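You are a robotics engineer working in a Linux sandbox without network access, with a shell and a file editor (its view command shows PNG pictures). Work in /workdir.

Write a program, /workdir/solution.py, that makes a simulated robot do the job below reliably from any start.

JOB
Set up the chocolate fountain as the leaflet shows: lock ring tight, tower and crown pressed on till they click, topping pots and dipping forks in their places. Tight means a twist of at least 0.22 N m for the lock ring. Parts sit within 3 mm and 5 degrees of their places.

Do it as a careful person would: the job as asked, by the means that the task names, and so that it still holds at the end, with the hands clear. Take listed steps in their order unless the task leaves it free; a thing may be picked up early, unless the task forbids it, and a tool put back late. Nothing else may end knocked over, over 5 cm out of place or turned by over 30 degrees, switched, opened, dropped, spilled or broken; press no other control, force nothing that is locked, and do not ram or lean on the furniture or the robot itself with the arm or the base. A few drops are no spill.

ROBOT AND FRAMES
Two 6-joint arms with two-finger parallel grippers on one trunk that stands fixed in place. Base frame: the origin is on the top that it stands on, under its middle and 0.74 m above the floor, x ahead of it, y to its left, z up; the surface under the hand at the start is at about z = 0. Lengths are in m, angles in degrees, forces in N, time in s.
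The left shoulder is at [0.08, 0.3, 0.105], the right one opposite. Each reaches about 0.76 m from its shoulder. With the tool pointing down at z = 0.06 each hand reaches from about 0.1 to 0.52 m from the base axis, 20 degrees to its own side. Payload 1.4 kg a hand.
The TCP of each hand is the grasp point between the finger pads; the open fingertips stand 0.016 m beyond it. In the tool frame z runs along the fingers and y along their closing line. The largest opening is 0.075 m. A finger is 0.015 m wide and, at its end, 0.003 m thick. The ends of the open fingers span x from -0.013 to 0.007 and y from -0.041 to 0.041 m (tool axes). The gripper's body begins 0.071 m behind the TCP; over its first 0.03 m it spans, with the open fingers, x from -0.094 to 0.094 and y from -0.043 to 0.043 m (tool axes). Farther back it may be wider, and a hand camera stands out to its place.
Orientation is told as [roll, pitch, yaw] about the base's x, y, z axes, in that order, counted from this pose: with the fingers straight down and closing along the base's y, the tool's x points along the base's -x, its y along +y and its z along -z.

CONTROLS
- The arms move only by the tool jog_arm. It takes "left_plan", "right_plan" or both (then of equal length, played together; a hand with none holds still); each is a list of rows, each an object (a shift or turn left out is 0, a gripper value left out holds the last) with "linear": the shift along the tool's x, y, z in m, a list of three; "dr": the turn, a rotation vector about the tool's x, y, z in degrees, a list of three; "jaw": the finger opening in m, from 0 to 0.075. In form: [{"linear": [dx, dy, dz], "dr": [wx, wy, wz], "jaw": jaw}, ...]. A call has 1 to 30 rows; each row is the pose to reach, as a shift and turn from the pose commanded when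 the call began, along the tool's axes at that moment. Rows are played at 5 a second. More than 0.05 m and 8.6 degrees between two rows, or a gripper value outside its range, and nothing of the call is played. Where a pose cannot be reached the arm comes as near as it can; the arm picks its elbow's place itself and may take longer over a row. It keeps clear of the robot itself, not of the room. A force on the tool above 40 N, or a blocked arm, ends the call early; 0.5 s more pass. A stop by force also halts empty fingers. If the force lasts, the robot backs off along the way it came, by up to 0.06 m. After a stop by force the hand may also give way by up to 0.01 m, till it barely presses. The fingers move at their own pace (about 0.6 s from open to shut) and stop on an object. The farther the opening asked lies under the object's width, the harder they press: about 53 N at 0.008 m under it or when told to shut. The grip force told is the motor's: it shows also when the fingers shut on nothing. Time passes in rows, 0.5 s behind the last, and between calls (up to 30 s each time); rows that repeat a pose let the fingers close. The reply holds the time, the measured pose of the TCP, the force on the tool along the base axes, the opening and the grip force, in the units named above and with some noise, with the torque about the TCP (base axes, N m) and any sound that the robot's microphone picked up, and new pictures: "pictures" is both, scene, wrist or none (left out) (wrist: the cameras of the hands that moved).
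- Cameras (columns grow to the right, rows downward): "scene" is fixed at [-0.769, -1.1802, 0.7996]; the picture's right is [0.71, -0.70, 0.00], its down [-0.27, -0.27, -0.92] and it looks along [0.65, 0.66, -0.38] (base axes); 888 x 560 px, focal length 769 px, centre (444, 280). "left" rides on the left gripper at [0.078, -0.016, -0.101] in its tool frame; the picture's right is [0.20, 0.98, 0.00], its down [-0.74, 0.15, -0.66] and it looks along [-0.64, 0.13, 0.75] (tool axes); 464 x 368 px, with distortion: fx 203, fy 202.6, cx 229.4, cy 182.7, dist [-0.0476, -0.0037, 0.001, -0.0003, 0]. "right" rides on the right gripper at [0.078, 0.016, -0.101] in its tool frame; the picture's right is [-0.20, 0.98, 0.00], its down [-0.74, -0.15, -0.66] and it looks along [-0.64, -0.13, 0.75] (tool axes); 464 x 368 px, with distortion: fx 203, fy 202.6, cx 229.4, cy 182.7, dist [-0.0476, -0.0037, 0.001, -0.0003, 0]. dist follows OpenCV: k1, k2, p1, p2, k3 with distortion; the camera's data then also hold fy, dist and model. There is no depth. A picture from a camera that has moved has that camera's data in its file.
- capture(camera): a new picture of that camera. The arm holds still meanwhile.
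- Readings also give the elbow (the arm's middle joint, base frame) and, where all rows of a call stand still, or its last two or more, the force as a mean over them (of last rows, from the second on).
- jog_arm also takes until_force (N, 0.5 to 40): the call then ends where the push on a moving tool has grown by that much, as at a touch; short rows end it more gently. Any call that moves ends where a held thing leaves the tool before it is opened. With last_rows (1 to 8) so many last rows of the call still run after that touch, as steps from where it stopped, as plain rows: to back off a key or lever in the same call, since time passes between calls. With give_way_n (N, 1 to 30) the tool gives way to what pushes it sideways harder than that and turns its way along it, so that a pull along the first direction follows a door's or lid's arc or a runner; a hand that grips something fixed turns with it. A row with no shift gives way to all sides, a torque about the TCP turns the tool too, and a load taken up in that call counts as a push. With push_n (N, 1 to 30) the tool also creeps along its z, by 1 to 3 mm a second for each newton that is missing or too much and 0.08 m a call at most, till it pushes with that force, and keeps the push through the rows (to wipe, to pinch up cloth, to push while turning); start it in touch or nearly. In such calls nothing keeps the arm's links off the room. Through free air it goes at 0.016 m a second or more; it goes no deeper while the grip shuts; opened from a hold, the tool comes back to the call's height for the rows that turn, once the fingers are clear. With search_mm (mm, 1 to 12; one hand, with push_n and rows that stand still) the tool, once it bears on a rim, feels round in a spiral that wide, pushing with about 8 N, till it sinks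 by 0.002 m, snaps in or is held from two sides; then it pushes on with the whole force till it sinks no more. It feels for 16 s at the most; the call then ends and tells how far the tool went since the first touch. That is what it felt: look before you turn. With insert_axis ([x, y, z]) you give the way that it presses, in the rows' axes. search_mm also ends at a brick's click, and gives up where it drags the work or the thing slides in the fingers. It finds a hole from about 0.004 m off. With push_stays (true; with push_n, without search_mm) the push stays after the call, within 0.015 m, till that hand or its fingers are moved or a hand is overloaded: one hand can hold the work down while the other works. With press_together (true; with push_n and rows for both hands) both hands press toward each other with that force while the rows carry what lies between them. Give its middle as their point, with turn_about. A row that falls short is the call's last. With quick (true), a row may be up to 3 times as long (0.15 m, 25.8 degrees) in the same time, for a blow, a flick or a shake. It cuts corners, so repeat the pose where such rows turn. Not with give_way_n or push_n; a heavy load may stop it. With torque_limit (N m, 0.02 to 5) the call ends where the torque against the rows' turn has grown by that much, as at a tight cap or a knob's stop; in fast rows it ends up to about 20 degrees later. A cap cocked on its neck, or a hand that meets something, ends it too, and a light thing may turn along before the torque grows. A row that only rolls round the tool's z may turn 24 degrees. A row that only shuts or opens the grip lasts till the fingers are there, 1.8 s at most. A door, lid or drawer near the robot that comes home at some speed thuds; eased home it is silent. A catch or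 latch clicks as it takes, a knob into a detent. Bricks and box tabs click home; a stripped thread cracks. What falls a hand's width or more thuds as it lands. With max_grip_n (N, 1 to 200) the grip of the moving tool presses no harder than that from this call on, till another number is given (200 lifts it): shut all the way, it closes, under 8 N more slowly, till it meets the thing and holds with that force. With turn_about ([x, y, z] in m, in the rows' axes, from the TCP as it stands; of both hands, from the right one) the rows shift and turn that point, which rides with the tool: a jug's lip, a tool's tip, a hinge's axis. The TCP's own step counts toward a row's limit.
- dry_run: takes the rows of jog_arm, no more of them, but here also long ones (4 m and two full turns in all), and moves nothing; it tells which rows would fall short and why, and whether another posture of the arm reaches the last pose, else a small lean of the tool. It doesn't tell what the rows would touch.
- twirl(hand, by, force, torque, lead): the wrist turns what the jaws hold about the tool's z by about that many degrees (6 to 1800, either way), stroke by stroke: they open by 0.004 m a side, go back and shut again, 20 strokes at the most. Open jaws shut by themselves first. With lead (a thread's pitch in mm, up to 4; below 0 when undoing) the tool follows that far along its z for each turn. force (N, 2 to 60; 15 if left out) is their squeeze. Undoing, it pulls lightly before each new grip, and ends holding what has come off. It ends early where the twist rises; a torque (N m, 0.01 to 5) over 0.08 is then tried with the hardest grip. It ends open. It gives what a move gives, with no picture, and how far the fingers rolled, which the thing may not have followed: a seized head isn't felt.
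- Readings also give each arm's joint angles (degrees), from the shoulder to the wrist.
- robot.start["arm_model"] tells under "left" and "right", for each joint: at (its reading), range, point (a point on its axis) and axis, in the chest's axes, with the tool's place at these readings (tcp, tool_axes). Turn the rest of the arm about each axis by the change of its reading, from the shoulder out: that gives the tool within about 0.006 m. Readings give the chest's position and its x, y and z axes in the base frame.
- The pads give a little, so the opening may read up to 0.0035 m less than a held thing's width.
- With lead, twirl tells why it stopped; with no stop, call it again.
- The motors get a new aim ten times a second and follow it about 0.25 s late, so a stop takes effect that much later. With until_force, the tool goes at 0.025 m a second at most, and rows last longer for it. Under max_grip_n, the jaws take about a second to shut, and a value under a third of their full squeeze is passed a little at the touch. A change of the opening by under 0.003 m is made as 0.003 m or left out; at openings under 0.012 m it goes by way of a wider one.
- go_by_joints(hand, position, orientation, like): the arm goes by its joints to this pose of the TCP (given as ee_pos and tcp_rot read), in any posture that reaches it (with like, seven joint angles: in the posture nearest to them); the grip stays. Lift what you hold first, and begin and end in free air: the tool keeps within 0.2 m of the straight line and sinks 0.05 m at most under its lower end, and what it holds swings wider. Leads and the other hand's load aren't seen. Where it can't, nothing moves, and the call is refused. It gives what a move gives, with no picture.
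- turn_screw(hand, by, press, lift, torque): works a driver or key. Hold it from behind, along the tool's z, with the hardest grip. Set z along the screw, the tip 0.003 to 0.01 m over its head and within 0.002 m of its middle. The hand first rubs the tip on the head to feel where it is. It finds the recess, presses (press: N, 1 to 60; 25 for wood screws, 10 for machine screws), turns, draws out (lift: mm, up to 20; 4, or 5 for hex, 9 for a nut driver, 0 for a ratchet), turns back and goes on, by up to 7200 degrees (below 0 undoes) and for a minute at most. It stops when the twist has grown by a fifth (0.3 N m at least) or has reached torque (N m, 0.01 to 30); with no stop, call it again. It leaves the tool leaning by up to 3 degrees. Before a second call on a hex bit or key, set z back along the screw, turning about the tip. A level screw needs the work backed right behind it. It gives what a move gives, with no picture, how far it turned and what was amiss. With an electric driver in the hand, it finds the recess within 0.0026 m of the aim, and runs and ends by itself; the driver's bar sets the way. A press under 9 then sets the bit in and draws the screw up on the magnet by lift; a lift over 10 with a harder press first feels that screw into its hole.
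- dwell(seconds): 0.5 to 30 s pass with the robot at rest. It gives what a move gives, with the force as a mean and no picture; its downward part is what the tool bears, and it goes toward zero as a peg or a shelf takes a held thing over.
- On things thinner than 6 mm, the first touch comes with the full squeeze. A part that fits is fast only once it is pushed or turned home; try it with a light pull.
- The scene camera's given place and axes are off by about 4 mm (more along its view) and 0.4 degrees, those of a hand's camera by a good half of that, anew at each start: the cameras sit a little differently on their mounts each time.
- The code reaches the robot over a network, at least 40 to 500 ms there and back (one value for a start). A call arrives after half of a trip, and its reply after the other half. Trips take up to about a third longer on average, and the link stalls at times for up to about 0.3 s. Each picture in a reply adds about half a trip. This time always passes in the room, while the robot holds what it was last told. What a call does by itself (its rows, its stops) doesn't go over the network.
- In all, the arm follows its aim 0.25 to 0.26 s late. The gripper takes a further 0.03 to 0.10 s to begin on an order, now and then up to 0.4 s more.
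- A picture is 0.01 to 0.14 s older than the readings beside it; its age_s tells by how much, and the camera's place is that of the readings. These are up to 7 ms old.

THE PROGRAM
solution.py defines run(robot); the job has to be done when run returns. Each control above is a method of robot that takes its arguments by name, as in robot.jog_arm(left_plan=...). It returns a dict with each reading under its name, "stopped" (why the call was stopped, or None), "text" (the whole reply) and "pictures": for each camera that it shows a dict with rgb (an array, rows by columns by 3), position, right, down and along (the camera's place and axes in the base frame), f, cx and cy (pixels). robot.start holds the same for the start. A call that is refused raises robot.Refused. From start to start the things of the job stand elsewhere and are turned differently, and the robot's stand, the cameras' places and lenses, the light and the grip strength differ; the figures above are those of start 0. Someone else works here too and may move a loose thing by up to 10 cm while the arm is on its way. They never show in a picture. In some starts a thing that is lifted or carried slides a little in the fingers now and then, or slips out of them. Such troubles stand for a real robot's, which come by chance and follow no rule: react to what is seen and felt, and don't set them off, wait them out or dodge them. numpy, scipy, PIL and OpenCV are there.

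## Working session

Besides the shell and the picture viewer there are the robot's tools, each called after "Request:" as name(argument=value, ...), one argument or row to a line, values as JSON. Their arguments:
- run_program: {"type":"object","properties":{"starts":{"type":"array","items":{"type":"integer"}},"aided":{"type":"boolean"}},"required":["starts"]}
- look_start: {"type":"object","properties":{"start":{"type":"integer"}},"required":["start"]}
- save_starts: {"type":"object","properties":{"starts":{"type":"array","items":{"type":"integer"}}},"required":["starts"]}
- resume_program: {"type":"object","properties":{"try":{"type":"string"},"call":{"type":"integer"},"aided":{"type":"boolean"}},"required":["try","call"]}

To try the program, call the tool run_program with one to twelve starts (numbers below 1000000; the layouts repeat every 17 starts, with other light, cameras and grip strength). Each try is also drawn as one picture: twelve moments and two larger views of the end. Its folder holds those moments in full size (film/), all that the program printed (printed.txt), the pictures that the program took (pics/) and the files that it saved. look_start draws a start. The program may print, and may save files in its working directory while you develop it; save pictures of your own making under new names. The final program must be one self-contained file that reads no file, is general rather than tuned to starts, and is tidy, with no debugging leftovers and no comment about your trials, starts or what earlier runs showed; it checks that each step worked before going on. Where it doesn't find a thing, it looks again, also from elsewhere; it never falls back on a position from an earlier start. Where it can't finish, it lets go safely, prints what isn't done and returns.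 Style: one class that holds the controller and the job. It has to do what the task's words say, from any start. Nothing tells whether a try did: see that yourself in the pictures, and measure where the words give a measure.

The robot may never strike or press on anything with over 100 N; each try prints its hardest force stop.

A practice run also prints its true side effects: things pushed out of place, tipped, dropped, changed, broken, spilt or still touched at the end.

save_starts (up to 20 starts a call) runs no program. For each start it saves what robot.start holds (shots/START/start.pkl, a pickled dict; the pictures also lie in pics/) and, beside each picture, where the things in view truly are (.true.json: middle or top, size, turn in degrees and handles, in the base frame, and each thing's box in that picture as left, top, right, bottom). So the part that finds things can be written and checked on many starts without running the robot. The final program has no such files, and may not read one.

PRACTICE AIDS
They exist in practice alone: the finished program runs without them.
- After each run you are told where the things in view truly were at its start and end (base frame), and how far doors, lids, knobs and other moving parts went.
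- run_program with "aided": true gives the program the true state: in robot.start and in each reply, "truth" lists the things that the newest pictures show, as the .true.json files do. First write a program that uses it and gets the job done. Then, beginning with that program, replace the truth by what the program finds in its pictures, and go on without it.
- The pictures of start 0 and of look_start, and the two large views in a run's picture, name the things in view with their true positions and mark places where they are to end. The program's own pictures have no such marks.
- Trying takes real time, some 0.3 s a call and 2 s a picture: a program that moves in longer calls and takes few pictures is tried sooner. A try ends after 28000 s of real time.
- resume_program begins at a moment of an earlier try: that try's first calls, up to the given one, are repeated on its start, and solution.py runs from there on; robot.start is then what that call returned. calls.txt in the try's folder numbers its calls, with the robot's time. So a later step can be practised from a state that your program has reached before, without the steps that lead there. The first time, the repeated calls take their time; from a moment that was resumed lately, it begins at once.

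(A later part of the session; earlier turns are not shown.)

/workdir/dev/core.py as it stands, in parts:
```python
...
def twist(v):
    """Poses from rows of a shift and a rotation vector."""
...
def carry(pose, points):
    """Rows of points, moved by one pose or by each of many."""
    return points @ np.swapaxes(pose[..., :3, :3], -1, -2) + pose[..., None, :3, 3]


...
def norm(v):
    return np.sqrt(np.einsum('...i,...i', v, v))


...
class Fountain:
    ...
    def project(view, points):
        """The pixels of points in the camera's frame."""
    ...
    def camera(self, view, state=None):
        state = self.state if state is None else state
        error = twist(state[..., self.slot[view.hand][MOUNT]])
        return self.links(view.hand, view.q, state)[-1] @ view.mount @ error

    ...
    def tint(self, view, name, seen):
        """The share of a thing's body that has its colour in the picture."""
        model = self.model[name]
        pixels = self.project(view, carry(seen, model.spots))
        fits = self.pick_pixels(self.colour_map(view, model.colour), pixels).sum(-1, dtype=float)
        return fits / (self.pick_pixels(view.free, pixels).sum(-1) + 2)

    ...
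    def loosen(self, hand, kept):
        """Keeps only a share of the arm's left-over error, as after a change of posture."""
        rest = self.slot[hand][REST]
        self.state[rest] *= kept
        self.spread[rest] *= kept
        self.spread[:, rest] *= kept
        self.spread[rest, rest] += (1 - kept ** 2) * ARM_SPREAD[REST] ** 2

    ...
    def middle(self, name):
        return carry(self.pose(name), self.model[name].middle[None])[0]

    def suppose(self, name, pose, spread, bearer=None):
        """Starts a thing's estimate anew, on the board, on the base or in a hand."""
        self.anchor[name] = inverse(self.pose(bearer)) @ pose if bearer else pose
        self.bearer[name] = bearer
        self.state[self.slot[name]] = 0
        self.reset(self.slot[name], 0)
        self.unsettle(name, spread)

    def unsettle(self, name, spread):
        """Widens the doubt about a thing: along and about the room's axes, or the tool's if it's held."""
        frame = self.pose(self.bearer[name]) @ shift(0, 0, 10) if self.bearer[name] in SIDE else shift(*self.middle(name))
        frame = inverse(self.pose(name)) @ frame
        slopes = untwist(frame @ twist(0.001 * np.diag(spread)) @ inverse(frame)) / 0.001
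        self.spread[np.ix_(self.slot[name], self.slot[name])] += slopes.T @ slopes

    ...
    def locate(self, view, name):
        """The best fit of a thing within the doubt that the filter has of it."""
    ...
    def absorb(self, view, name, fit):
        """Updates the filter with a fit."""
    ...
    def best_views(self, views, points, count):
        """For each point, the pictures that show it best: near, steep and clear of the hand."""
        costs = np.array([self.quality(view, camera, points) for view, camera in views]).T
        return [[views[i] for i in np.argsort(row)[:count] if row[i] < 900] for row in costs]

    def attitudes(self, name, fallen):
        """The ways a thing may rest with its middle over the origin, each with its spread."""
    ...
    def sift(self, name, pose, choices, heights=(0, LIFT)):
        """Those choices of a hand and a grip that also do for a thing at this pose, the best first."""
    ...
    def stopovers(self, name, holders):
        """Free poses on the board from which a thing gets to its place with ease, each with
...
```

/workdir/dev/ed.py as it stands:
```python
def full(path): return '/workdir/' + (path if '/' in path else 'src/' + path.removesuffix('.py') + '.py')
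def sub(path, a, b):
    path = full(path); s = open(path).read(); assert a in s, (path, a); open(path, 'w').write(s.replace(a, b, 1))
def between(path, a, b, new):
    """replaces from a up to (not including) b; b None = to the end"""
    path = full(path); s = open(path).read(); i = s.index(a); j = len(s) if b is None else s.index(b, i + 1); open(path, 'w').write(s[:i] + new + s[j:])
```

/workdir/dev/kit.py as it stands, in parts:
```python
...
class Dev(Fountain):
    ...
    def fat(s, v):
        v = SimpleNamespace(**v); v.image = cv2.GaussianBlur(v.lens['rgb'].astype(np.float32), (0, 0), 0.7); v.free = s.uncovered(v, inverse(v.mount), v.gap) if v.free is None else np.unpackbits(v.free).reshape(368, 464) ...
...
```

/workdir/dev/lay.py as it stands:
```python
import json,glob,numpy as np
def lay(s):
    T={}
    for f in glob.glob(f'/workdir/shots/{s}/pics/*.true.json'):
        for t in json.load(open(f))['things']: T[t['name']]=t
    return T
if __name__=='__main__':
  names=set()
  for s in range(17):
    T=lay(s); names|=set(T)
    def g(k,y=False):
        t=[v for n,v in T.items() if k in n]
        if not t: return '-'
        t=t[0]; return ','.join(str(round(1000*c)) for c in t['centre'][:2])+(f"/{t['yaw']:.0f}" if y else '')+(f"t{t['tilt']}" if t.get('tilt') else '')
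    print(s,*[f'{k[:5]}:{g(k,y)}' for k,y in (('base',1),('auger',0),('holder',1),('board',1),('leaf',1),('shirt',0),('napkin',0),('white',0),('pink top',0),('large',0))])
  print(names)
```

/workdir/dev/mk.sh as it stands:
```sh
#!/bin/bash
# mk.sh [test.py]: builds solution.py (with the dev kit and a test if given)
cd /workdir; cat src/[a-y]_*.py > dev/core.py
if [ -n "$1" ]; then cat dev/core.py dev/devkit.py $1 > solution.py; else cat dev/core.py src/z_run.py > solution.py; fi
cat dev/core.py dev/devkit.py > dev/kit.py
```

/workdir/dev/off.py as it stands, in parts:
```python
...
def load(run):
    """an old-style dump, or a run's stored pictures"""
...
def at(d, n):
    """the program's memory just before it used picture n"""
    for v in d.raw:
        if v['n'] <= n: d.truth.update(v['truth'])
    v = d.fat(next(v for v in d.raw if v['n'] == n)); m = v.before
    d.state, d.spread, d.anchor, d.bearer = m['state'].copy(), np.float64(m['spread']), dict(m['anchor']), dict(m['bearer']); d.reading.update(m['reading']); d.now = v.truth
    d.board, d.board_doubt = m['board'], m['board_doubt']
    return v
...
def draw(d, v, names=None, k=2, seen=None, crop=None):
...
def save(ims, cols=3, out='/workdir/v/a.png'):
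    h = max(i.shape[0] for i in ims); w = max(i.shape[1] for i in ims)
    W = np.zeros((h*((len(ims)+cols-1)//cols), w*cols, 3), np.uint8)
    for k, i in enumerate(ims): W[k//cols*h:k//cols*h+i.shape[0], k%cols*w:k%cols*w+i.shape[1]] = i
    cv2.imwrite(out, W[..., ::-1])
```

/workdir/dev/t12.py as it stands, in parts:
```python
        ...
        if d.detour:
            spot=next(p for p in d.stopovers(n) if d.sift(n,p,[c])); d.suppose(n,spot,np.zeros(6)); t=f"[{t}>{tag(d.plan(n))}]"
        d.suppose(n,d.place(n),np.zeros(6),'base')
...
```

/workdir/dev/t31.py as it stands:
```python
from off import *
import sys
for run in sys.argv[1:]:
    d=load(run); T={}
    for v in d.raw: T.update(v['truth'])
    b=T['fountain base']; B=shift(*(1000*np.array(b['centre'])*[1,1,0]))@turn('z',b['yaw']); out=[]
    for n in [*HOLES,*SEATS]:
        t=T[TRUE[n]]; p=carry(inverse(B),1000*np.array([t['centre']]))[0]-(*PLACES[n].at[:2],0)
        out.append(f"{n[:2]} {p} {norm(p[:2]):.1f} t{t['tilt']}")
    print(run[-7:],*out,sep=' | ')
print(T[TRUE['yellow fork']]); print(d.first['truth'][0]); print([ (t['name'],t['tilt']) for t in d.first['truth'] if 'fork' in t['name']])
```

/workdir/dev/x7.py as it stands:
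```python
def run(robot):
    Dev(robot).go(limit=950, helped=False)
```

```bash
cd /workdir/dev; cat off.py t33.py t34.py; ./mk.sh dev/x7.py; python t31.py 036_start68 036_start69 036_start70 036_start71 036_start73 036_start74 036_start75 036_start76 036_start77 036_start78 036_start79 2>&1 | tail -20; ls ../shots
```

```text
from kit import *
import os
os.chdir('/workdir/v')
class Fake:
    """kinematic stand-in: follows the rows exactly"""
    def __init__(s, start): s.start = start; s.f = None; s.calls = 0
    def jog_arm(s, **k):
        s.calls += 1; out = {'stopped': None, 'text': ''}
        for h in SIDE:
            if h+'_plan' in k:
                r = k[h+'_plan'][-1]; T = s.f.aim[h] @ twist(np.r_[np.array(r['linear'])*1000, r['dr']])
                out[h+'_ee_pos'] = T[:3, 3]/1000; out[h+'_tcp_rot'] = Rotation.from_matrix((T @ turn('y', 180))[:3, :3]).as_euler('xyz', degrees=True); out[h+'_finger_gap'] = r['jaw']
        return out
    def capture(s, camera):
        s.calls += 1; C = s.f.read_pose(camera) @ s.f.mount[camera]
        return {'pictures': {camera: dict(s.start['pictures'][camera], position=C[:3, 3] / 1000, right=C[:3, 0], down=C[:3, 1], along=C[:3, 2])}}
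def fresh(start, cls=Dev):
    if isinstance(start, int): start = pickle.load(open(f'/workdir/shots/{start}/start.pkl', 'rb'))
    r = Fake(start); d = cls(r); r.f = d; return d
def put(d, h, q):
    T = d.chain(h, q)[-1]; d.aim[h] = T
    d.reading[h+'_ee_pos'] = T[:3, 3]/1000; d.reading[h+'_tcp_rot'] = Rotation.from_matrix((T @ turn('y', 180))[:3, :3]).as_euler('xyz', degrees=True)
def load(run):
    """an old-style dump, or a run's stored pictures"""
    import glob
    folder = glob.glob(f'/workdir/runs/{run}*')[0]
    if os.path.exists(folder + '/dump.pkl'):
        D = pickle.load(open(folder + '/dump.pkl', 'rb')); d = fresh(D['start']); d.truth = D['truth']; d.raw = D['views']
        n = len(D['state']); d.state[:n] = D['state']; d.spread[:n, :n] = D['spread']; d.anchor = D['anchor']; d.bearer = D.get('bearer', dict.fromkeys(d.anchor))
    else:
        f = open(folder + '/views.pkl', 'rb'); d = fresh(pickle.load(f)); d.raw = []
        try:
            while 1: d.raw.append(pickle.load(f))
        except EOFError: pass
    d.say = print; d.folder = folder
    return d
def restore(d, call):
    D = pickle.load(open(f'{d.folder}/ck_{call}.pkl', 'rb')); vars(d).update(D)
def at(d, n):
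    """the program's memory just before it used picture n"""
    for v in d.raw:
        if v['n'] <= n: d.truth.update(v['truth'])
    v = d.fat(next(v for v in d.raw if v['n'] == n)); m = v.before
    d.state, d.spread, d.anchor, d.bearer = m['state'].copy(), np.float64(m['spread']), dict(m['anchor']), dict(m['bearer']); d.reading.update(m['reading']); d.now = v.truth
    d.board, d.board_doubt = m['board'], m['board_doubt']
    return v
def after(d, n):
    """picture n, with the memory after it was used"""
    v = at(d, n); q = d.quiet; d.quiet = True
    for name in sorted(d.anchor, key=lambda k: d.bearer[k] not in SIDE): d.observe(v, name)
    d.quiet = q; return v
def draw(d, v, names=None, k=2, seen=None, crop=None):
    im = cv2.resize(v.lens['rgb'], None, fx=k, fy=k, interpolation=cv2.INTER_CUBIC); cam = d.camera(v); U = []
    for n in (names if names is not None else d.anchor):
        Z = inverse(cam) @ d.pose(n) if seen is None else seen
        u = d.project(v, carry(Z, d.edges(n, Z, cam if seen is None else None)[0])); u = u[d.pick_pixels(v.free, u)]; U.append(u)
        for x, y in (u+.5)*k-.5: cv2.circle(im, (int(x*16), int(y*16)), 12, (0, 255, 0), -1, cv2.LINE_AA, 4)
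    if crop:
        u = np.vstack(U + [np.zeros((0, 2))]); c = (u.max(0)+u.min(0))/2*k if len(u) else np.array([232, 184])*k; im = cv2.getRectSubPix(im, (crop, crop), tuple(map(float, c)))
    cv2.putText(im, f'{v.n}{v.hand[0]}', (3, 14), 0, .5, (0, 255, 255), 1)
    return im
def save(ims, cols=3, out='/workdir/v/a.png'):
    h = max(i.shape[0] for i in ims); w = max(i.shape[1] for i in ims)
    W = np.zeros((h*((len(ims)+cols-1)//cols), w*cols, 3), np.uint8)
    for k, i in enumerate(ims): W[k//cols*h:k//cols*h+i.shape[0], k%cols*w:k%cols*w+i.shape[1]] = i
    cv2.imwrite(out, W[..., ::-1])
from off import *
import sys
for run in sys.argv[1:]:
    d=load(run)
    for n in HOLES:
        out=[]
        for v in d.raw:
            t=v['truth'].get(TRUE[n])
            if t and v['n']>480:
                k=(tuple(round(1000*c) for c in t['centre']),t['tilt'],t['yaw'])
                if not out or out[-1][1]!=k: out.append((v['n'],k))
        print(run[-2:],n[:2],*[f'{a}:{b[0]}t{b[1]}y{b[2]:.0f}'.replace(' ','') for a,b in out[-5:]])
from off import *
import sys
d=load(sys.argv[1]); last={}
for v in d.raw:
    for n in sys.argv[2:]:
        for k,t in v['truth'].items():
            if n in k and 'tilt' in t:
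                c=(tuple(np.round(1000*np.array(t['centre'])).astype(int)),t.get('tilt'),t.get('yaw'))
                if c!=last.get(k): print(v['n'],v['hand'],k,c); last[k]=c
start68 | ye [-1.8 -2.7 74. ] 3.3 t3 | te [-1.4 -3.  74. ] 3.3 t3 | re [-1.5 -1.3 74. ] 2.0 t0 | wh [ 1.2 -0.2 34. ] 1.2 t0 | pi [ 1.9  0.7 34. ] 2.0 t0
start69 | ye [-0.5  1.2 74. ] 1.2 t0 | te [ 1.4 -2.5 74. ] 2.9 t5 | re [-2.7 -2.5 73. ] 3.7 t5 | wh [ 1.7 -1.2 34. ] 2.1 t0 | pi [ 1.9  0.1 34. ] 1.9 t0
start70 | ye [-1.9 -1.8 74. ] 2.7 t2 | te [-2.2 -2.3 74. ] 3.2 t3 | re [-1.4 -1.9 74. ] 2.4 t3 | wh [ 3.  -1.1 34. ] 3.2 t0 | pi [ 1.3 -0.7 34. ] 1.5 t0
start71 | ye [ 2.2  1.5 74. ] 2.7 t3 | te [ 1.6  1.4 73. ] 2.2 t5 | re [ 2.1 -0.6 74. ] 2.2 t4 | wh [ 2.   0.3 34. ] 2.0 t0 | pi [ 2.4  0.2 34. ] 2.4 t0
start73 | ye [-1.4 -2.  74. ] 2.4 t2 | te [-2.4 -2.  74. ] 3.1 t3 | re [-2.4 -1.  74. ] 2.6 t3 | wh [ 1.3  0.5 34. ] 1.4 t0 | pi [ 2.3  0.5 34. ] 2.4 t0
start74 | ye [-2.4 -2.  74. ] 3.1 t3 | te [-3.4 -1.  74. ] 3.5 t3 | re [-2.4 -2.  74. ] 3.1 t2 | wh [ 1.3  0.5 34. ] 1.4 t0 | pi [ 2.3  0.5 34. ] 2.4 t0
start75 | ye [ 2. -2. 74.] 2.8 t4 | te [-1.5 -1.2 74. ] 1.9 t2 | re [-2.1  2.5 73. ] 3.3 t5 | wh [ 1.8  0.3 34. ] 1.8 t0 | pi [ 2.4  0.3 34. ] 2.5 t0
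start76 | ye [-1.4 -2.  74. ] 2.4 t2 | te [-2.4 -1.  74. ] 2.6 t2 | re [ 0.6 -2.  74. ] 2.1 t3 | wh [ 1.3 -0.5 34. ] 1.4 t0 | pi [ 1.3  0.5 34. ] 1.4 t0
start77 | ye [-2.4 -2.  74. ] 3.1 t3 | te [-2.4 -2.  74. ] 3.1 t2 | re [-2.4 -2.  74. ] 3.1 t4 | wh [ 1.3 -1.5 34. ] 2.0 t0 | pi [ 1.3 -0.5 34. ] 1.4 t0
start78 | ye [-2.8  1.9 74. ] 3.4 t2 | te [-2.   2.5 74. ] 3.2 t2 | re [-1.9  1.9 74. ] 2.7 t3 | wh [ 1.5 -0.3 34. ] 1.5 t0 | pi [ 1.3  0.6 34. ] 1.5 t0
start79 | ye [-3.1 -1.3 74. ] 3.4 t3 | te [-3.4 -1.5 73. ] 3.7 t5 | re [-1.7 -1.3 74. ] 2.2 t2 | wh [ 1.6 -1.2 34. ] 2.0 t0 | pi [ 2.3 -1.1 34. ] 2.5 t0
{'name': 'yellow dipping fork', 'centre': [0.224, -0.092, 0.074], 'size': [0.012, 0.012, 0.105], 'yaw': -34.0, 'tilt': 3, 'foot_top_z': [0.021, 0.126]}
{'name': 'fountain base', 'centre': [0.216, 0.036, 0.06], 'size': [0.32, 0.144, 0.103], 'yaw': -104.0, 'tilt': 0, 'foot_top_z': [0.008, 0.111]}
[('red dipping fork', 0), ('teal dipping fork', 0), ('yellow dipping fork', 0), ('fork holder', 0)]
0
1
10
11
12
13
14
15
16
2
3
4
5
6
7
8
9
```

```bash
cd /workdir; for r in runs/036_* runs/033_*; do echo "== $r $(tail -1 $r/dev.txt | cut -c1-60)"; sed 's/  */ /g' $r/dev.txt | grep -E "FORGET|thud|WRONG|CRASH|SEARCH BASE" | cut -c1-170 | head -12; done
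```

```text
== runs/036_start68 [626] CK end t=1202 wall 3185 cpu 389 rss 276 free 1859
[316] FORGET medium tier [ 112. -367.8 63.5] lean 0.5 true [ 111 -369 22] 0
[332] FORGET medium tier [ 111.6 -369.4 20.8] lean 0.3 true [ 59 -307 22] 0
[491] FORGET pink pot [258.1 289.4 55. ] lean 0.6 true [249 291 24] 0
== runs/036_start69 [629] CK end t=1201 wall 3489 cpu 452 rss 269 free 2527
[217] FORGET tower [ 244.6 -122.8 28.3] lean 94.5 true [ 188 -141 29] 95
== runs/036_start70 [904] CK end t=1793 wall 3890 cpu 507 rss 374 free 3338
[88] SEARCH large tier 29/20 6s WRONG [0.293, -0.233, 0.023]
[136] SEARCH medium tier 28/23 4s WRONG [0.339, -0.354, 0.022]
[186] SEARCH medium tier 33/22 6s WRONG [0.339, -0.354, 0.022]
[236] SEARCH red fork 28/0 2s WRONG [0.481, -0.378, 0.066]
[285] SEARCH red fork 28/0 3s WRONG [0.481, -0.378, 0.066]
== runs/036_start71 [602] CK end t=1121 wall 3154 cpu 448 rss 263 free 1666
[593] FORGET red fork [ 44.8 123.8 72.9] lean 0.0 true [ 45 126 74] 4
[601] SEARCH BASE red fork True [51, 55] [ 46.1 124.8 71.7] lean 4.1 true [ 45 126 74] 4
== runs/036_start72 [305] ENOUGH
[251] FORGET tower [ 202.7 -179.9 27.6] lean 94.3 true [ 177 -249 29] 95
[266] FORGET tower [ 179.3 -246.3 28.4] lean 94.4 true [ 177 -249 29] 95
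[280] FORGET tower [ 179.1 -247.1 27.5] lean 94.0 true [ 177 -249 29] 95
[291] FORGET tower [ 179. -246.8 27.6] lean 94.1 true [ 177 -249 29] 95
[305] FORGET tower [ 179.2 -248.3 27.4] lean 94.5 true [ 177 -249 29] 95
== runs/036_start73 [581] CK end t=1051 wall 3016 cpu 397 rss 257 free 1290
== runs/036_start74 [641] CK end t=1249 wall 3383 cpu 456 rss 266 free 2306
[216] FORGET tower [ 215.2 -169.5 29.2] lean 94.7 true [ 174 -177 28] 95
[452] FORGET pink pot [251.9 342.3 21.1] lean 11.3 true [328 277 16] 0
== runs/036_start75 [698] CK end t=1507 wall 3597 cpu 455 rss 356 free 2925
[86] SEARCH medium tier 29/27 6s WRONG [0.338, -0.34, 0.022]
[269] FORGET tower [ 229. -202.1 27.7] lean 93.3 true [ 202 -251 29] 95
[501] FORGET white pot [292.6 385.5 15.1] lean 13.7 true [288 389 24] 0
== runs/036_start76 [610] CK end t=1162 wall 3074 cpu 386 rss 260 free 1498
== runs/036_start77 [746] CK end t=1424 wall 3825 cpu 482 rss 262 free 3144
[115] FORGET lock ring [203.4 162.5 19.4] lean 0.1 true [145 200 19] 0
== runs/036_start78 [630] CK end t=1427 wall 3562 cpu 457 rss 348 free 2704
[86] SEARCH small tier 31/22 6s WRONG [0.405, -0.267, 0.021]
== runs/036_start79 [585] CK end t=1237 wall 3286 cpu 396 rss 268 free 2104
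== runs/033_start54 [614] CK end t=1165 wall 3105 cpu 433 rss 275 free 2398
== runs/033_start55 [253] CK end t=391 wall 1429 cpu 177 rss 269 free 1222
== runs/033_start56 [586] CK end t=1344 wall 3358 cpu 412 rss 273 free 3403
== runs/033_start57 [468] CK end t=963 wall 2652 cpu 363 rss 274 free 1622
[223] FORGET tower [ 213.6 -170.8 29.1] lean 94.6 true [ 174 -178 28] 95
== runs/033_start58 [640] CK end t=1291 wall 3198 cpu 431 rss 272 free 3003
[226] FORGET tower [ 228.5 -203.4 27.8] lean 94.5 true [ 202 -252 29] 95
[366] FORGET small tier [ 191.5 -306.7 17.9] lean 1.9 true [ 190 -306 21] 0
== runs/033_start59 [582] CK end t=1154 wall 2806 cpu 338 rss 270 free 2006
== runs/033_start61 [586] CK end t=1109 wall 3086 cpu 437 rss 268 free 2783
[257] FORGET large tier [ -23. -185.4 22.2] lean 0.5 true [ -33 -277 23] 0
== runs/033_start62 [587] CK end t=1088 wall 2694 cpu 310 rss 262 free 1815
[289] FORGET large tier [ 73.6 -264.1 21.2] lean 0.3 true [ 18 -298 23] 0
[478] FORGET pink pot [ -2.6 128. 35.4] lean 0.5 true [ -4 127 34] 0
[489] SEARCH pink pot 0/0 0s WRONG [0.212, 0.163, 0.034]
[537] SEARCH pink pot 0/0 1s WRONG [0.212, 0.163, 0.034]
[586] SEARCH pink pot 0/0 1s WRONG [0.212, 0.163, 0.034]
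== runs/033_start63 [577] CK end t=1327 wall 3278 cpu 472 rss 277 free 3187
[228] FORGET tower [ 143.3 -187.3 27.1] lean 93.8 true [ 119 -225 29] 95
== runs/033_start64 [283] CK end t=600 wall 1551 cpu 171 rss 278 free 1405
[167] FORGET lock ring [ 0.2 0.5 96.1] lean 0.1 true [ 0 0 95] 0
[179] SEARCH lock ring 0/0 0s WRONG [0.228, 0.031, 0.095]
[228] SEARCH lock ring 0/25 4s WRONG [0.228, 0.031, 0.095]
[282] SEARCH lock ring 0/17 5s WRONG [0.228, 0.031, 0.095]
== runs/033_start65 [554] CK end t=1035 wall 2849 cpu 394 rss 266 free 2170
[220] FORGET tower [179.9 -80.7 28.5] lean 94.0 true [124 -41 29] 95
== runs/033_start67 [589] CK end t=1184 wall 3112 cpu 401 rss 270 free 2585
```

```bash
cd /workdir/dev; python - <<'E'
from ed import *
sub('dev/t12.py', "spot=next(p for p in d.stopovers(n) if d.sift(n,p,[c]))", "spot=next(p for _,p in d.stopovers(n,[c]))")
E
(timeout 550 python t12.py 0 1 2 3 4 5 6 7 > /tmp/a.txt 2>&1 &  timeout 550 python t12.py 8 9 10 11 12 13 14 15 16 > /tmp/b.txt 2>&1; wait); cat /tmp/a.txt /tmp/b.txt
```

```text
0 ba:l23@0 lo:l20@15+29/29 au:r24@30 to:r9@-60w36+l20@35w31 la:r21@30 me:r15@40 sm:r24@30 cr:l23@35+l21@35 wh:l19@30 pi:l20@30 ye:r23@15 te:r22@15 re:r22@15 7s
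1 ba:l23@0 lo:l20@15+29/3 au:l24@30 to:[l15@125w41>l20@85w36]+r20@35w31 la:l21@30 me:r15@40 sm:r23@40 cr:l23@35+l21@35 wh:l22@0 pi:l12@30 ye:r22@30 te:r22@30 re:r21@30 17s
2 ba:l23@0 lo:r20@15+29/29 au:r24@30 to:r12@-60w36+r20@35w31 la:r21@30 me:r15@40 sm:r24@30 cr:l23@35+r21@35 wh:l21@-15 pi:l20@-15 ye:r23@15 te:r22@15 re:r22@15 8s
3 ba:l23@0 lo:l20@0+29/12 au:r24@30 to:[l12@-75w41>l15@75w46]+r20@35w31 la:l20@40 me:r15@40 sm:r23@30 cr:l23@35+r21@35 wh:l23@0 pi:[l21@30>l22@0] ye:r22@30 te:r15@45 re:r16@60 22s
4 ba:l23@0 lo:l10@0+29/29 au:r24@30 to:r14@95w36+l20@35w31 la:r21@30 me:r15@40 sm:r24@30 cr:l23@35+l21@35 wh:l21@-15 pi:l20@40 ye:r23@15 te:r22@15 re:r22@15 7s
5 ba:l23@0 lo:l19@15+29/29 au:r24@30 to:l14@85w41+r20@35w31 la:r21@30 me:r15@40 sm:r24@30 cr:l22@35+r21@35 wh:l21@0 pi:l20@30 ye:r23@15 te:r22@30 re:r22@15 7s
6 ba:l23@0 lo:l18@0+29/9 au:r24@30 to:[r18@110w41>l16@85w41]+r20@35w31 la:l21@30 me:r15@40 sm:r23@40 cr:l23@35+r21@35 wh:l21@0 pi:l18@30 ye:r23@15 te:r22@15 re:r23@15 18s
7 ba:l23@0 lo:l20@0+29/29 au:r24@30 to:r9@-75w31+l20@35w31 la:r21@30 me:r15@40 sm:r24@30 cr:l22@35+l21@35 wh:l20@-15 pi:l22@0 ye:r23@15 te:r23@15 re:r23@15 7s
8 ba:l23@0 lo:l20@15+29/29 au:r24@30 to:r23@55w36+l20@35w31 la:r21@30 me:r15@40 sm:r24@30 cr:[r13@0>r22@35]+l21@35 wh:l20@-15 pi:l21@30 ye:r23@15 te:r22@15 re:r22@15 9s
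9 ba:l23@0 lo:l20@15+29/29 au:r24@30 to:[l-1@-60w46>r11@-60w36]+r20@35w31 la:r19@30 me:r16@40 sm:r24@30 cr:[r19@0>r22@35]+r21@35 wh:l19@40 pi:l21@30 ye:r23@15 te:r22@15 re:r22@15 20s
10 ba:l23@0 lo:l20@15+29/29 au:r24@30 to:r18@85w36+l20@35w31 la:l21@30 me:r15@40 sm:r24@30 cr:l23@35+l21@35 wh:l22@0 pi:l20@-15 ye:r21@30 te:r22@30 re:r21@30 8s
11 ba:l23@0 lo:l20@15+29/29 au:r24@30 to:r11@-60w36+l20@35w31 la:r21@30 me:r15@40 sm:r24@30 cr:r23@35+l21@35 wh:l19@30 pi:l20@30 ye:r23@15 te:r22@15 re:r22@15 7s
12 ba:l23@0 lo:r20@15+29/29 au:r24@30 to:r12@-60w36+r20@35w31 la:r19@30 me:r16@40 sm:r24@30 cr:l23@35+r21@35 wh:l21@0 pi:l21@30 ye:r23@15 te:r22@15 re:r22@15 7s
13 ba:l23@0 lo:r20@15+29/29 au:r24@30 to:[r18@110w41>l19@85w36]+l20@35w31 la:r21@30 me:r15@40 sm:r24@30 cr:r23@35+l21@35 wh:l23@0 pi:l15@0 ye:r22@30 te:r18@30 re:r18@30 16s
14 ba:l23@0 lo:l21@0+29/29 au:r24@30 to:r19@85w36+l20@35w31 la:r21@30 me:r15@40 sm:r24@30 cr:l23@35+l21@35 wh:l18@40 pi:l20@30 ye:r23@15 te:r23@15 re:r22@15 7s
15 ba:l23@0 lo:r19@15+3/29 au:r24@30 to:[r13@-75w41>l19@75w36]+l20@35w31 la:r21@30 me:[r11@0>r22@30] sm:r24@30 cr:l23@35+r21@35 wh:l20@40 pi:l19@30 ye:r21@30 te:r22@30 re:r22@30 18s
16 ba:l23@0 lo:l20@15+29/29 au:r24@30 to:r17@85w41+r20@35w31 la:r21@30 me:r15@40 sm:r24@30 cr:l23@35+r21@35 wh:l21@0 pi:[l17@40>r20@-15] ye:r22@30 te:r21@30 re:r21@30 9s
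```

```bash
cd /workdir; for r in runs/036_*; do echo "$(basename $r) $(sed 's/  */ /g' $r/dev.txt | grep -E "SEARCH [a-z]" | head -16 | sed -E 's/^\[[0-9]+\] SEARCH //; s/ [0-9]+s.*//; s/ tier//; s/lock //; s/ fork//' | tr '\n' ';')"; done; ls dev/t3[5-9].py dev/t4*.py | while read f; do echo "--- $f"; head -12 $f | cut -c1-200; done
```

```text
036_start68 basin 57/0;auger 41/21;large 45/20;medium 43/21;small 39/30;ring 68/19;pink pot 49/3;yellow 52/0;teal 44/0;red 51/0;tower 37/30;crown 83/21;white pot 60/20;medium 36/10;medium 48/12;pink pot 66/0;
036_start69 basin 57/10;auger 49/20;large 45/19;medium 36/18;small 35/22;ring 74/0;pink pot 46/0;yellow 38/0;teal 35/0;red 41/0;tower 46/24;crown 74/41;white pot 59/21;tower 47/26;
036_start70 basin 57/9;auger 43/25;large 29/20;large 38/17;medium 28/23;medium 33/22;medium 47/20;small 38/22;ring 69/13;pink pot 54/0;yellow 40/0;teal 35/0;red 28/0;red 28/0;red 45/0;tower 42/24;
036_start71 basin 59/13;auger 52/21;large 59/26;medium 52/25;small 47/27;ring 68/6;pink pot 64/0;yellow 55/0;teal 52/0;red 57/0;tower 58/23;crown 73/41;white pot 64/24;
036_start72 basin 56/0;auger 47/25;large 42/18;medium 42/24;small 37/22;ring 80/16;pink pot 63/0;yellow 55/0;teal 48/0;red 43/0;tower 44/25;crown 72/37;white pot 65/26;tower 42/23;tower 46/26;tower 48/26;
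036_start73 basin 60/6;auger 49/20;large 58/17;medium 57/15;small 53/20;ring 75/19;pink pot 58/35;yellow 57/0;teal 55/0;red 59/0;tower 61/31;crown 76/39;white pot 65/26;
036_start74 basin 61/12;auger 55/22;large 51/20;medium 57/16;small 52/19;ring 75/15;pink pot 59/58;yellow 58/0;teal 40/0;red 48/0;tower 49/26;crown 76/37;white pot 61/19;tower 45/25;pink pot 60/40;
036_start75 basin 56/13;auger 42/15;large 34/25;medium 29/27;medium 35/25;small 34/29;ring 62/0;pink pot 49/12;yellow 42/0;teal 38/0;red 37/0;tower 39/19;crown 72/34;white pot 47/16;tower 48/23;white pot 52/15;
036_start76 basin 55/19;auger 48/16;large 57/24;medium 49/31;small 48/28;ring 66/7;pink pot 49/0;yellow 59/0;teal 56/0;red 51/0;tower 51/21;crown 75/34;white pot 44/21;
036_start77 basin 61/16;auger 52/17;large 54/19;medium 60/22;small 55/30;ring 74/12;pink pot 55/14;yellow 52/0;teal 46/0;red 55/0;tower 56/23;crown 79/28;white pot 56/24;ring 76/17;
036_start78 basin 59/21;auger 50/21;large 56/27;medium 38/22;small 31/22;small 43/28;ring 68/9;pink pot 54/0;yellow 39/0;teal 55/0;red 46/0;tower 47/30;crown 72/37;white pot 60/25;
036_start79 basin 58/19;auger 51/17;large 48/23;medium 53/23;small 45/23;ring 69/8;pink pot 50/8;yellow 61/0;teal 55/0;red 54/0;tower 51/24;crown 81/33;white pot 51/24;
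--- dev/t35.py
from off import *
import sys
# zoom on a fork's tip: RUN name n...
d=load(sys.argv[1]); name=sys.argv[2]+' fork'; ims=[]
for n in map(int,sys.argv[3:]):
    v=after(d,n); u=d.project(v,carry(inverse(d.camera(v))@d.pose(name),np.array([[0,0,18.]])))[0]
    im=cv2.resize(cv2.getRectSubPix(v.lens['rgb'],(70,70),tuple(map(float,u))),None,fx=5,fy=5,interpolation=cv2.INTER_CUBIC)
    cv2.putText(im,f'{n}{v.hand[0]}',(3,14),0,.5,(0,255,255),1); ims.append(im)
save(ims,4)
--- dev/t36.py
from off import *
import sys
# replays the travels of a run with the present route planner
for run in sys.argv[1:]:
    d=load(run); out=[]; t0=time.process_time(); last={}; bad=0; n=0; det=0
    for v in d.raw:
        h=v['hand']; m=v['before']
        if h in last and norm(v['q']-last[h]['q'])>25 and len(m['anchor'])==14:
            at(d,v['n']); q0=last[h]['q']; put(d,h,q0)
            if d.held(h) and last[h]['before']['bearer'].get(d.held(h))!=h: last[h]=v; continue
            t=time.process_time(); d.say=lambda *a:0; k,r=next(((k,r) for k in range(4) for r in [d.route(h,v['q'],k)] if r),(4,None)); t=time.process_time()-t; n+=1
            if r is None: bad+=1
--- dev/t37.py
from off import *
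d=load('033_start61'); vs=[v for v in d.raw if v['hand']=='left' and 425<v['n']<440]
a=[v for v in vs if v['n']<435][-1]; v=at(d,435); put(d,'left',a['q']); d.say=lambda *a:0
for g in (d.solve('left',up(6,d.links('left',v.q)[-1])), np.array([78.2,28.5,85.1,79.3,94.8,-29.3])):
  for k in range(3):
    t=time.time(); r=d.route('left',g,k); print(k,r and len(r),time.time()-t)
--- dev/t38.py
from off import *
d=load('033_start61'); vs=[v for v in d.raw if v['hand']=='left' and 425<v['n']<440]
a=[v for v in vs if v['n']<435][-1]; v=at(d,435); put(d,'left',a['q']); self=d; hand='left'; margin=14
goal=d.solve('left',up(6,d.links('left',v.q)[-1]))
start, load, name = self.joints(hand), self.load(hand), self.held(hand)
ends = np.array([start, goal])
spare = np.minimum(self.clearances(hand, ends, load=load), margin) - 1.5
in_hand = inverse(self.pose(hand)) @ self.pose(name)
tipping = lean(self.links(hand, ends)[-1] @ in_hand).max() + 12
def why(q):
    need = np.minimum(spare + norm(q[:, None] - ends)[..., None] * (0.2, 0.7, 0.7, 0.5, 0.5), margin).min(1)
    return np.c_[self.clearances(hand, q, load=load) < need, lean(self.links(hand, q)[-1] @ in_hand) > tipping]
--- dev/t39.py
from off import *
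def case(run,name,n1,n2):
    d=load(run)
    for extra in ((0,0,0,0,0,0),(3,3,0,4,4,0)):
        v=at(d,n1); d.quiet=True; d.unsettle(name,extra); out=[]
        for n in (n1,n2):
            v=d.fat(next(x for x in d.raw if x['n']==n)); d.reading.update(v.before['reading'])
            ok=d.measure(v,name); out.append(f'{ok} {d.fit.share:.2f} s{d.fit.surprise:.0f}')
        P=d.pose(name); print(run,name,extra[3],out,'tip',P[:3,3],'grip',carry(P,np.array([[0,0,88.]]))[0],f'lean {lean(P):.1f}',d.true(name)['tilt'])
case('034_start61','teal fork',175,177); case('034_start61','yellow fork',142,145); case('034_start54','yellow fork',155,157)
d=load('034_start54'); print([v['n'] for v in d.raw if 374<v['n']<385])
ns=[v['n'] for v in d.raw if 374<v['n']<385]; case('034_start54','red fork',*ns[:2])
--- dev/t4.py
from geo0 import *
D=pickle.load(open('err.pkl','rb'))
def rv(x): return Rot.from_rotvec(x,degrees=True).as_matrix()
def axes(h,q):
    s=SIDE[h]; R=rz(-s*q[0]); A=[np.array([0,0,-s])]+[R[:,1]]*3
    R=R@ry(q[1]+q[2]+q[3]); A.append(-s*R[:,0]); R=R@rx(-s*(q[4]-90)); A.append(-s*R[:,2]); return A
def grav(h,q):
    P,R=chain(h,q); A=axes(h,q)
    com=[((P[0]+P[1])/2,1.4,1),((P[1]+P[2])/2,1.0,2),(P[3]-0*P[2],.45,3),(P[3]+R@[0,0,.04],.4,4),(P[3]+R@[.01,0,.09],.5,5)]
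    O=[P[0],P[0],P[1],P[2],P[3],P[3]]
    return np.array([sum(np.cross(c-O[j],[0,0,-9.81*m])@A[j] for c,m,k in com if k>=j) for j in range(6)])
if __name__=='__main__':
--- dev/t40.py
from off import *
d=load('036_start72'); ns=[v['n'] for v in d.raw if 266<v['n']<281]; restore(d,248); d.say=print; d.log=None
A=dict(d.anchor); v=at(d,ns[0]); 
T=d.true('tower'); print(T); 
d.anchor['tower']=A['tower']; d.bearer['tower']=None
vs=[d.fat(v) for v in d.raw if 251<v['n']<=266]; d.anchor.pop('tower'); d.reading.update(vs[-1].before['reading'])
print(d.search('tower',vs,d.cells(110)[norm(d.cells(110)-(470,-200))<150])); print(d.pose('tower'))
pickle.dump((d.state,d.spread,d.anchor,d.bearer,d.reading,d.board),open('/tmp/s72.pkl','wb'))
for hand in SIDE:
  for g in GRIPS['tower']:
    r,sp=d.best_spin(hand,'tower',d.pose('tower'),g)
    if r>-60:
--- dev/t41.py
from off import *
d=fresh(0); d.say=print; d.state,d.spread,d.anchor,d.bearer,d.reading,d.board=pickle.load(open('/tmp/s72.pkl','rb')); d.board_doubt=6
n='tower'; way=PLACES[n]; T=lambda c:(c.hand[0],c.grip.width,round(atan(c.grip.pose[0,2],-c.grip.pose[2,2])),round(c.merit))
first=d.choices(n,d.pose(n)); final=d.choices(n,d.place(n),heights=(way.end,way.clear))
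t=time.time(); print(T(d.plan(n)),d.detour,time.time()-t)
for k,(c,sp) in enumerate(d.stopovers(n,first)):
    if k<8: print(carry(sp,d.model[n].middle[None])[0], round(atan(sp[1,2],sp[0,2])), [T(c) for c in d.sift(n,sp,final)[:1]], T(c))
print(k,time.time()-t)
```

```bash
cd /workdir/dev; cat > t42.py <<'E'
from off import *
import sys
def first_sweep(d):
    vs=[v for v in d.raw if v['phase']=='survey']; out=[vs[0]]
    stop=int([l for l in open(d.folder+'/dev.txt') if 'SEARCH basin' in l][0].split(']')[0][1:])
    nxt=next(v for v in d.raw if v['n']>stop)
    raw=[v for v in vs if v['n']<=stop]
    # the first picture of each survey is not used
    raw=[v for i,v in enumerate(raw) if i and raw[i-1]['hand']==v['hand']]
    at(d,raw[-1]['n']); m=nxt['before']; d.state,d.spread=m['state'].copy(),np.float64(m['spread']); d.anchor={'base':m['anchor']['base']}
    import glob; ck=sorted(glob.glob(d.folder+'/ck_*.pkl'),key=lambda f:int(f.split('ck_')[1][:-4]))[0]; D=pickle.load(open(ck,'rb')); d.wood=D['wood']; d.known=D
    return [d.fat(v) for v in raw]
if __name__=='__main__':
    d=load(sys.argv[1]); views=first_sweep(d); vs=[(v,d.camera(v)) for v in views]; ims=[]
    for name in sys.argv[2:]:
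        P=d.known['anchor'][name]@twist(d.known['state'][d.slot[name]])
        kept=d.state.copy(),d.spread.copy(),dict(d.anchor)
        d.suppose(name,P,d.attitudes(name,False)[0][1]); first=True
        for v,c in d.best_views(vs,carry(P,d.model[name].spots).mean(0)[None],4)[0]:
            d.loosen(v.hand,0); f=d.locate(v,name)
            print(name,v.n,f'share {f.share:.2f} n {f.count} tint {d.tint(v,name,f.seen):.2f} s {f.surprise:.0f} dist {norm(f.seen[:3,3]):.0f}')
            if first: d.unsettle(name,(15,15,0,0,0,0)); first=False
            d.absorb(v,name,f); ims.append(draw(d,v,[name],3,f.seen,300)); ims.append(draw(d,v,[name],3,f.seen,300))
            u=d.project(v,carry(f.seen,d.model[name].middle[None]))[0]; ims[-1]=cv2.getRectSubPix(cv2.resize(v.lens['rgb'],None,fx=3,fy=3,interpolation=cv2.INTER_CUBIC),(300,300),tuple(map(float,3*u)))
        d.state,d.spread,d.anchor=kept
    save(ims,4)
E
python t42.py 036_start75 'medium tier' 'small tier'; python - <<'E'
E
```

```text
medium tier 58 share 0.44 n 209 tint 0.92 s 2 dist 309
medium tier 52 share 0.31 n 151 tint 0.91 s 1 dist 317
medium tier 43 share 0.34 n 159 tint 0.94 s 2 dist 334
medium tier 54 share 0.26 n 142 tint 0.93 s 2 dist 332
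small tier 52 share 0.42 n 156 tint 0.85 s 0 dist 311
small tier 54 share 0.28 n 136 tint 0.79 s 1 dist 326
small tier 41 share 0.32 n 155 tint 0.84 s 1 dist 358
small tier 43 share 0.42 n 115 tint 0.85 s 0 dist 360
```

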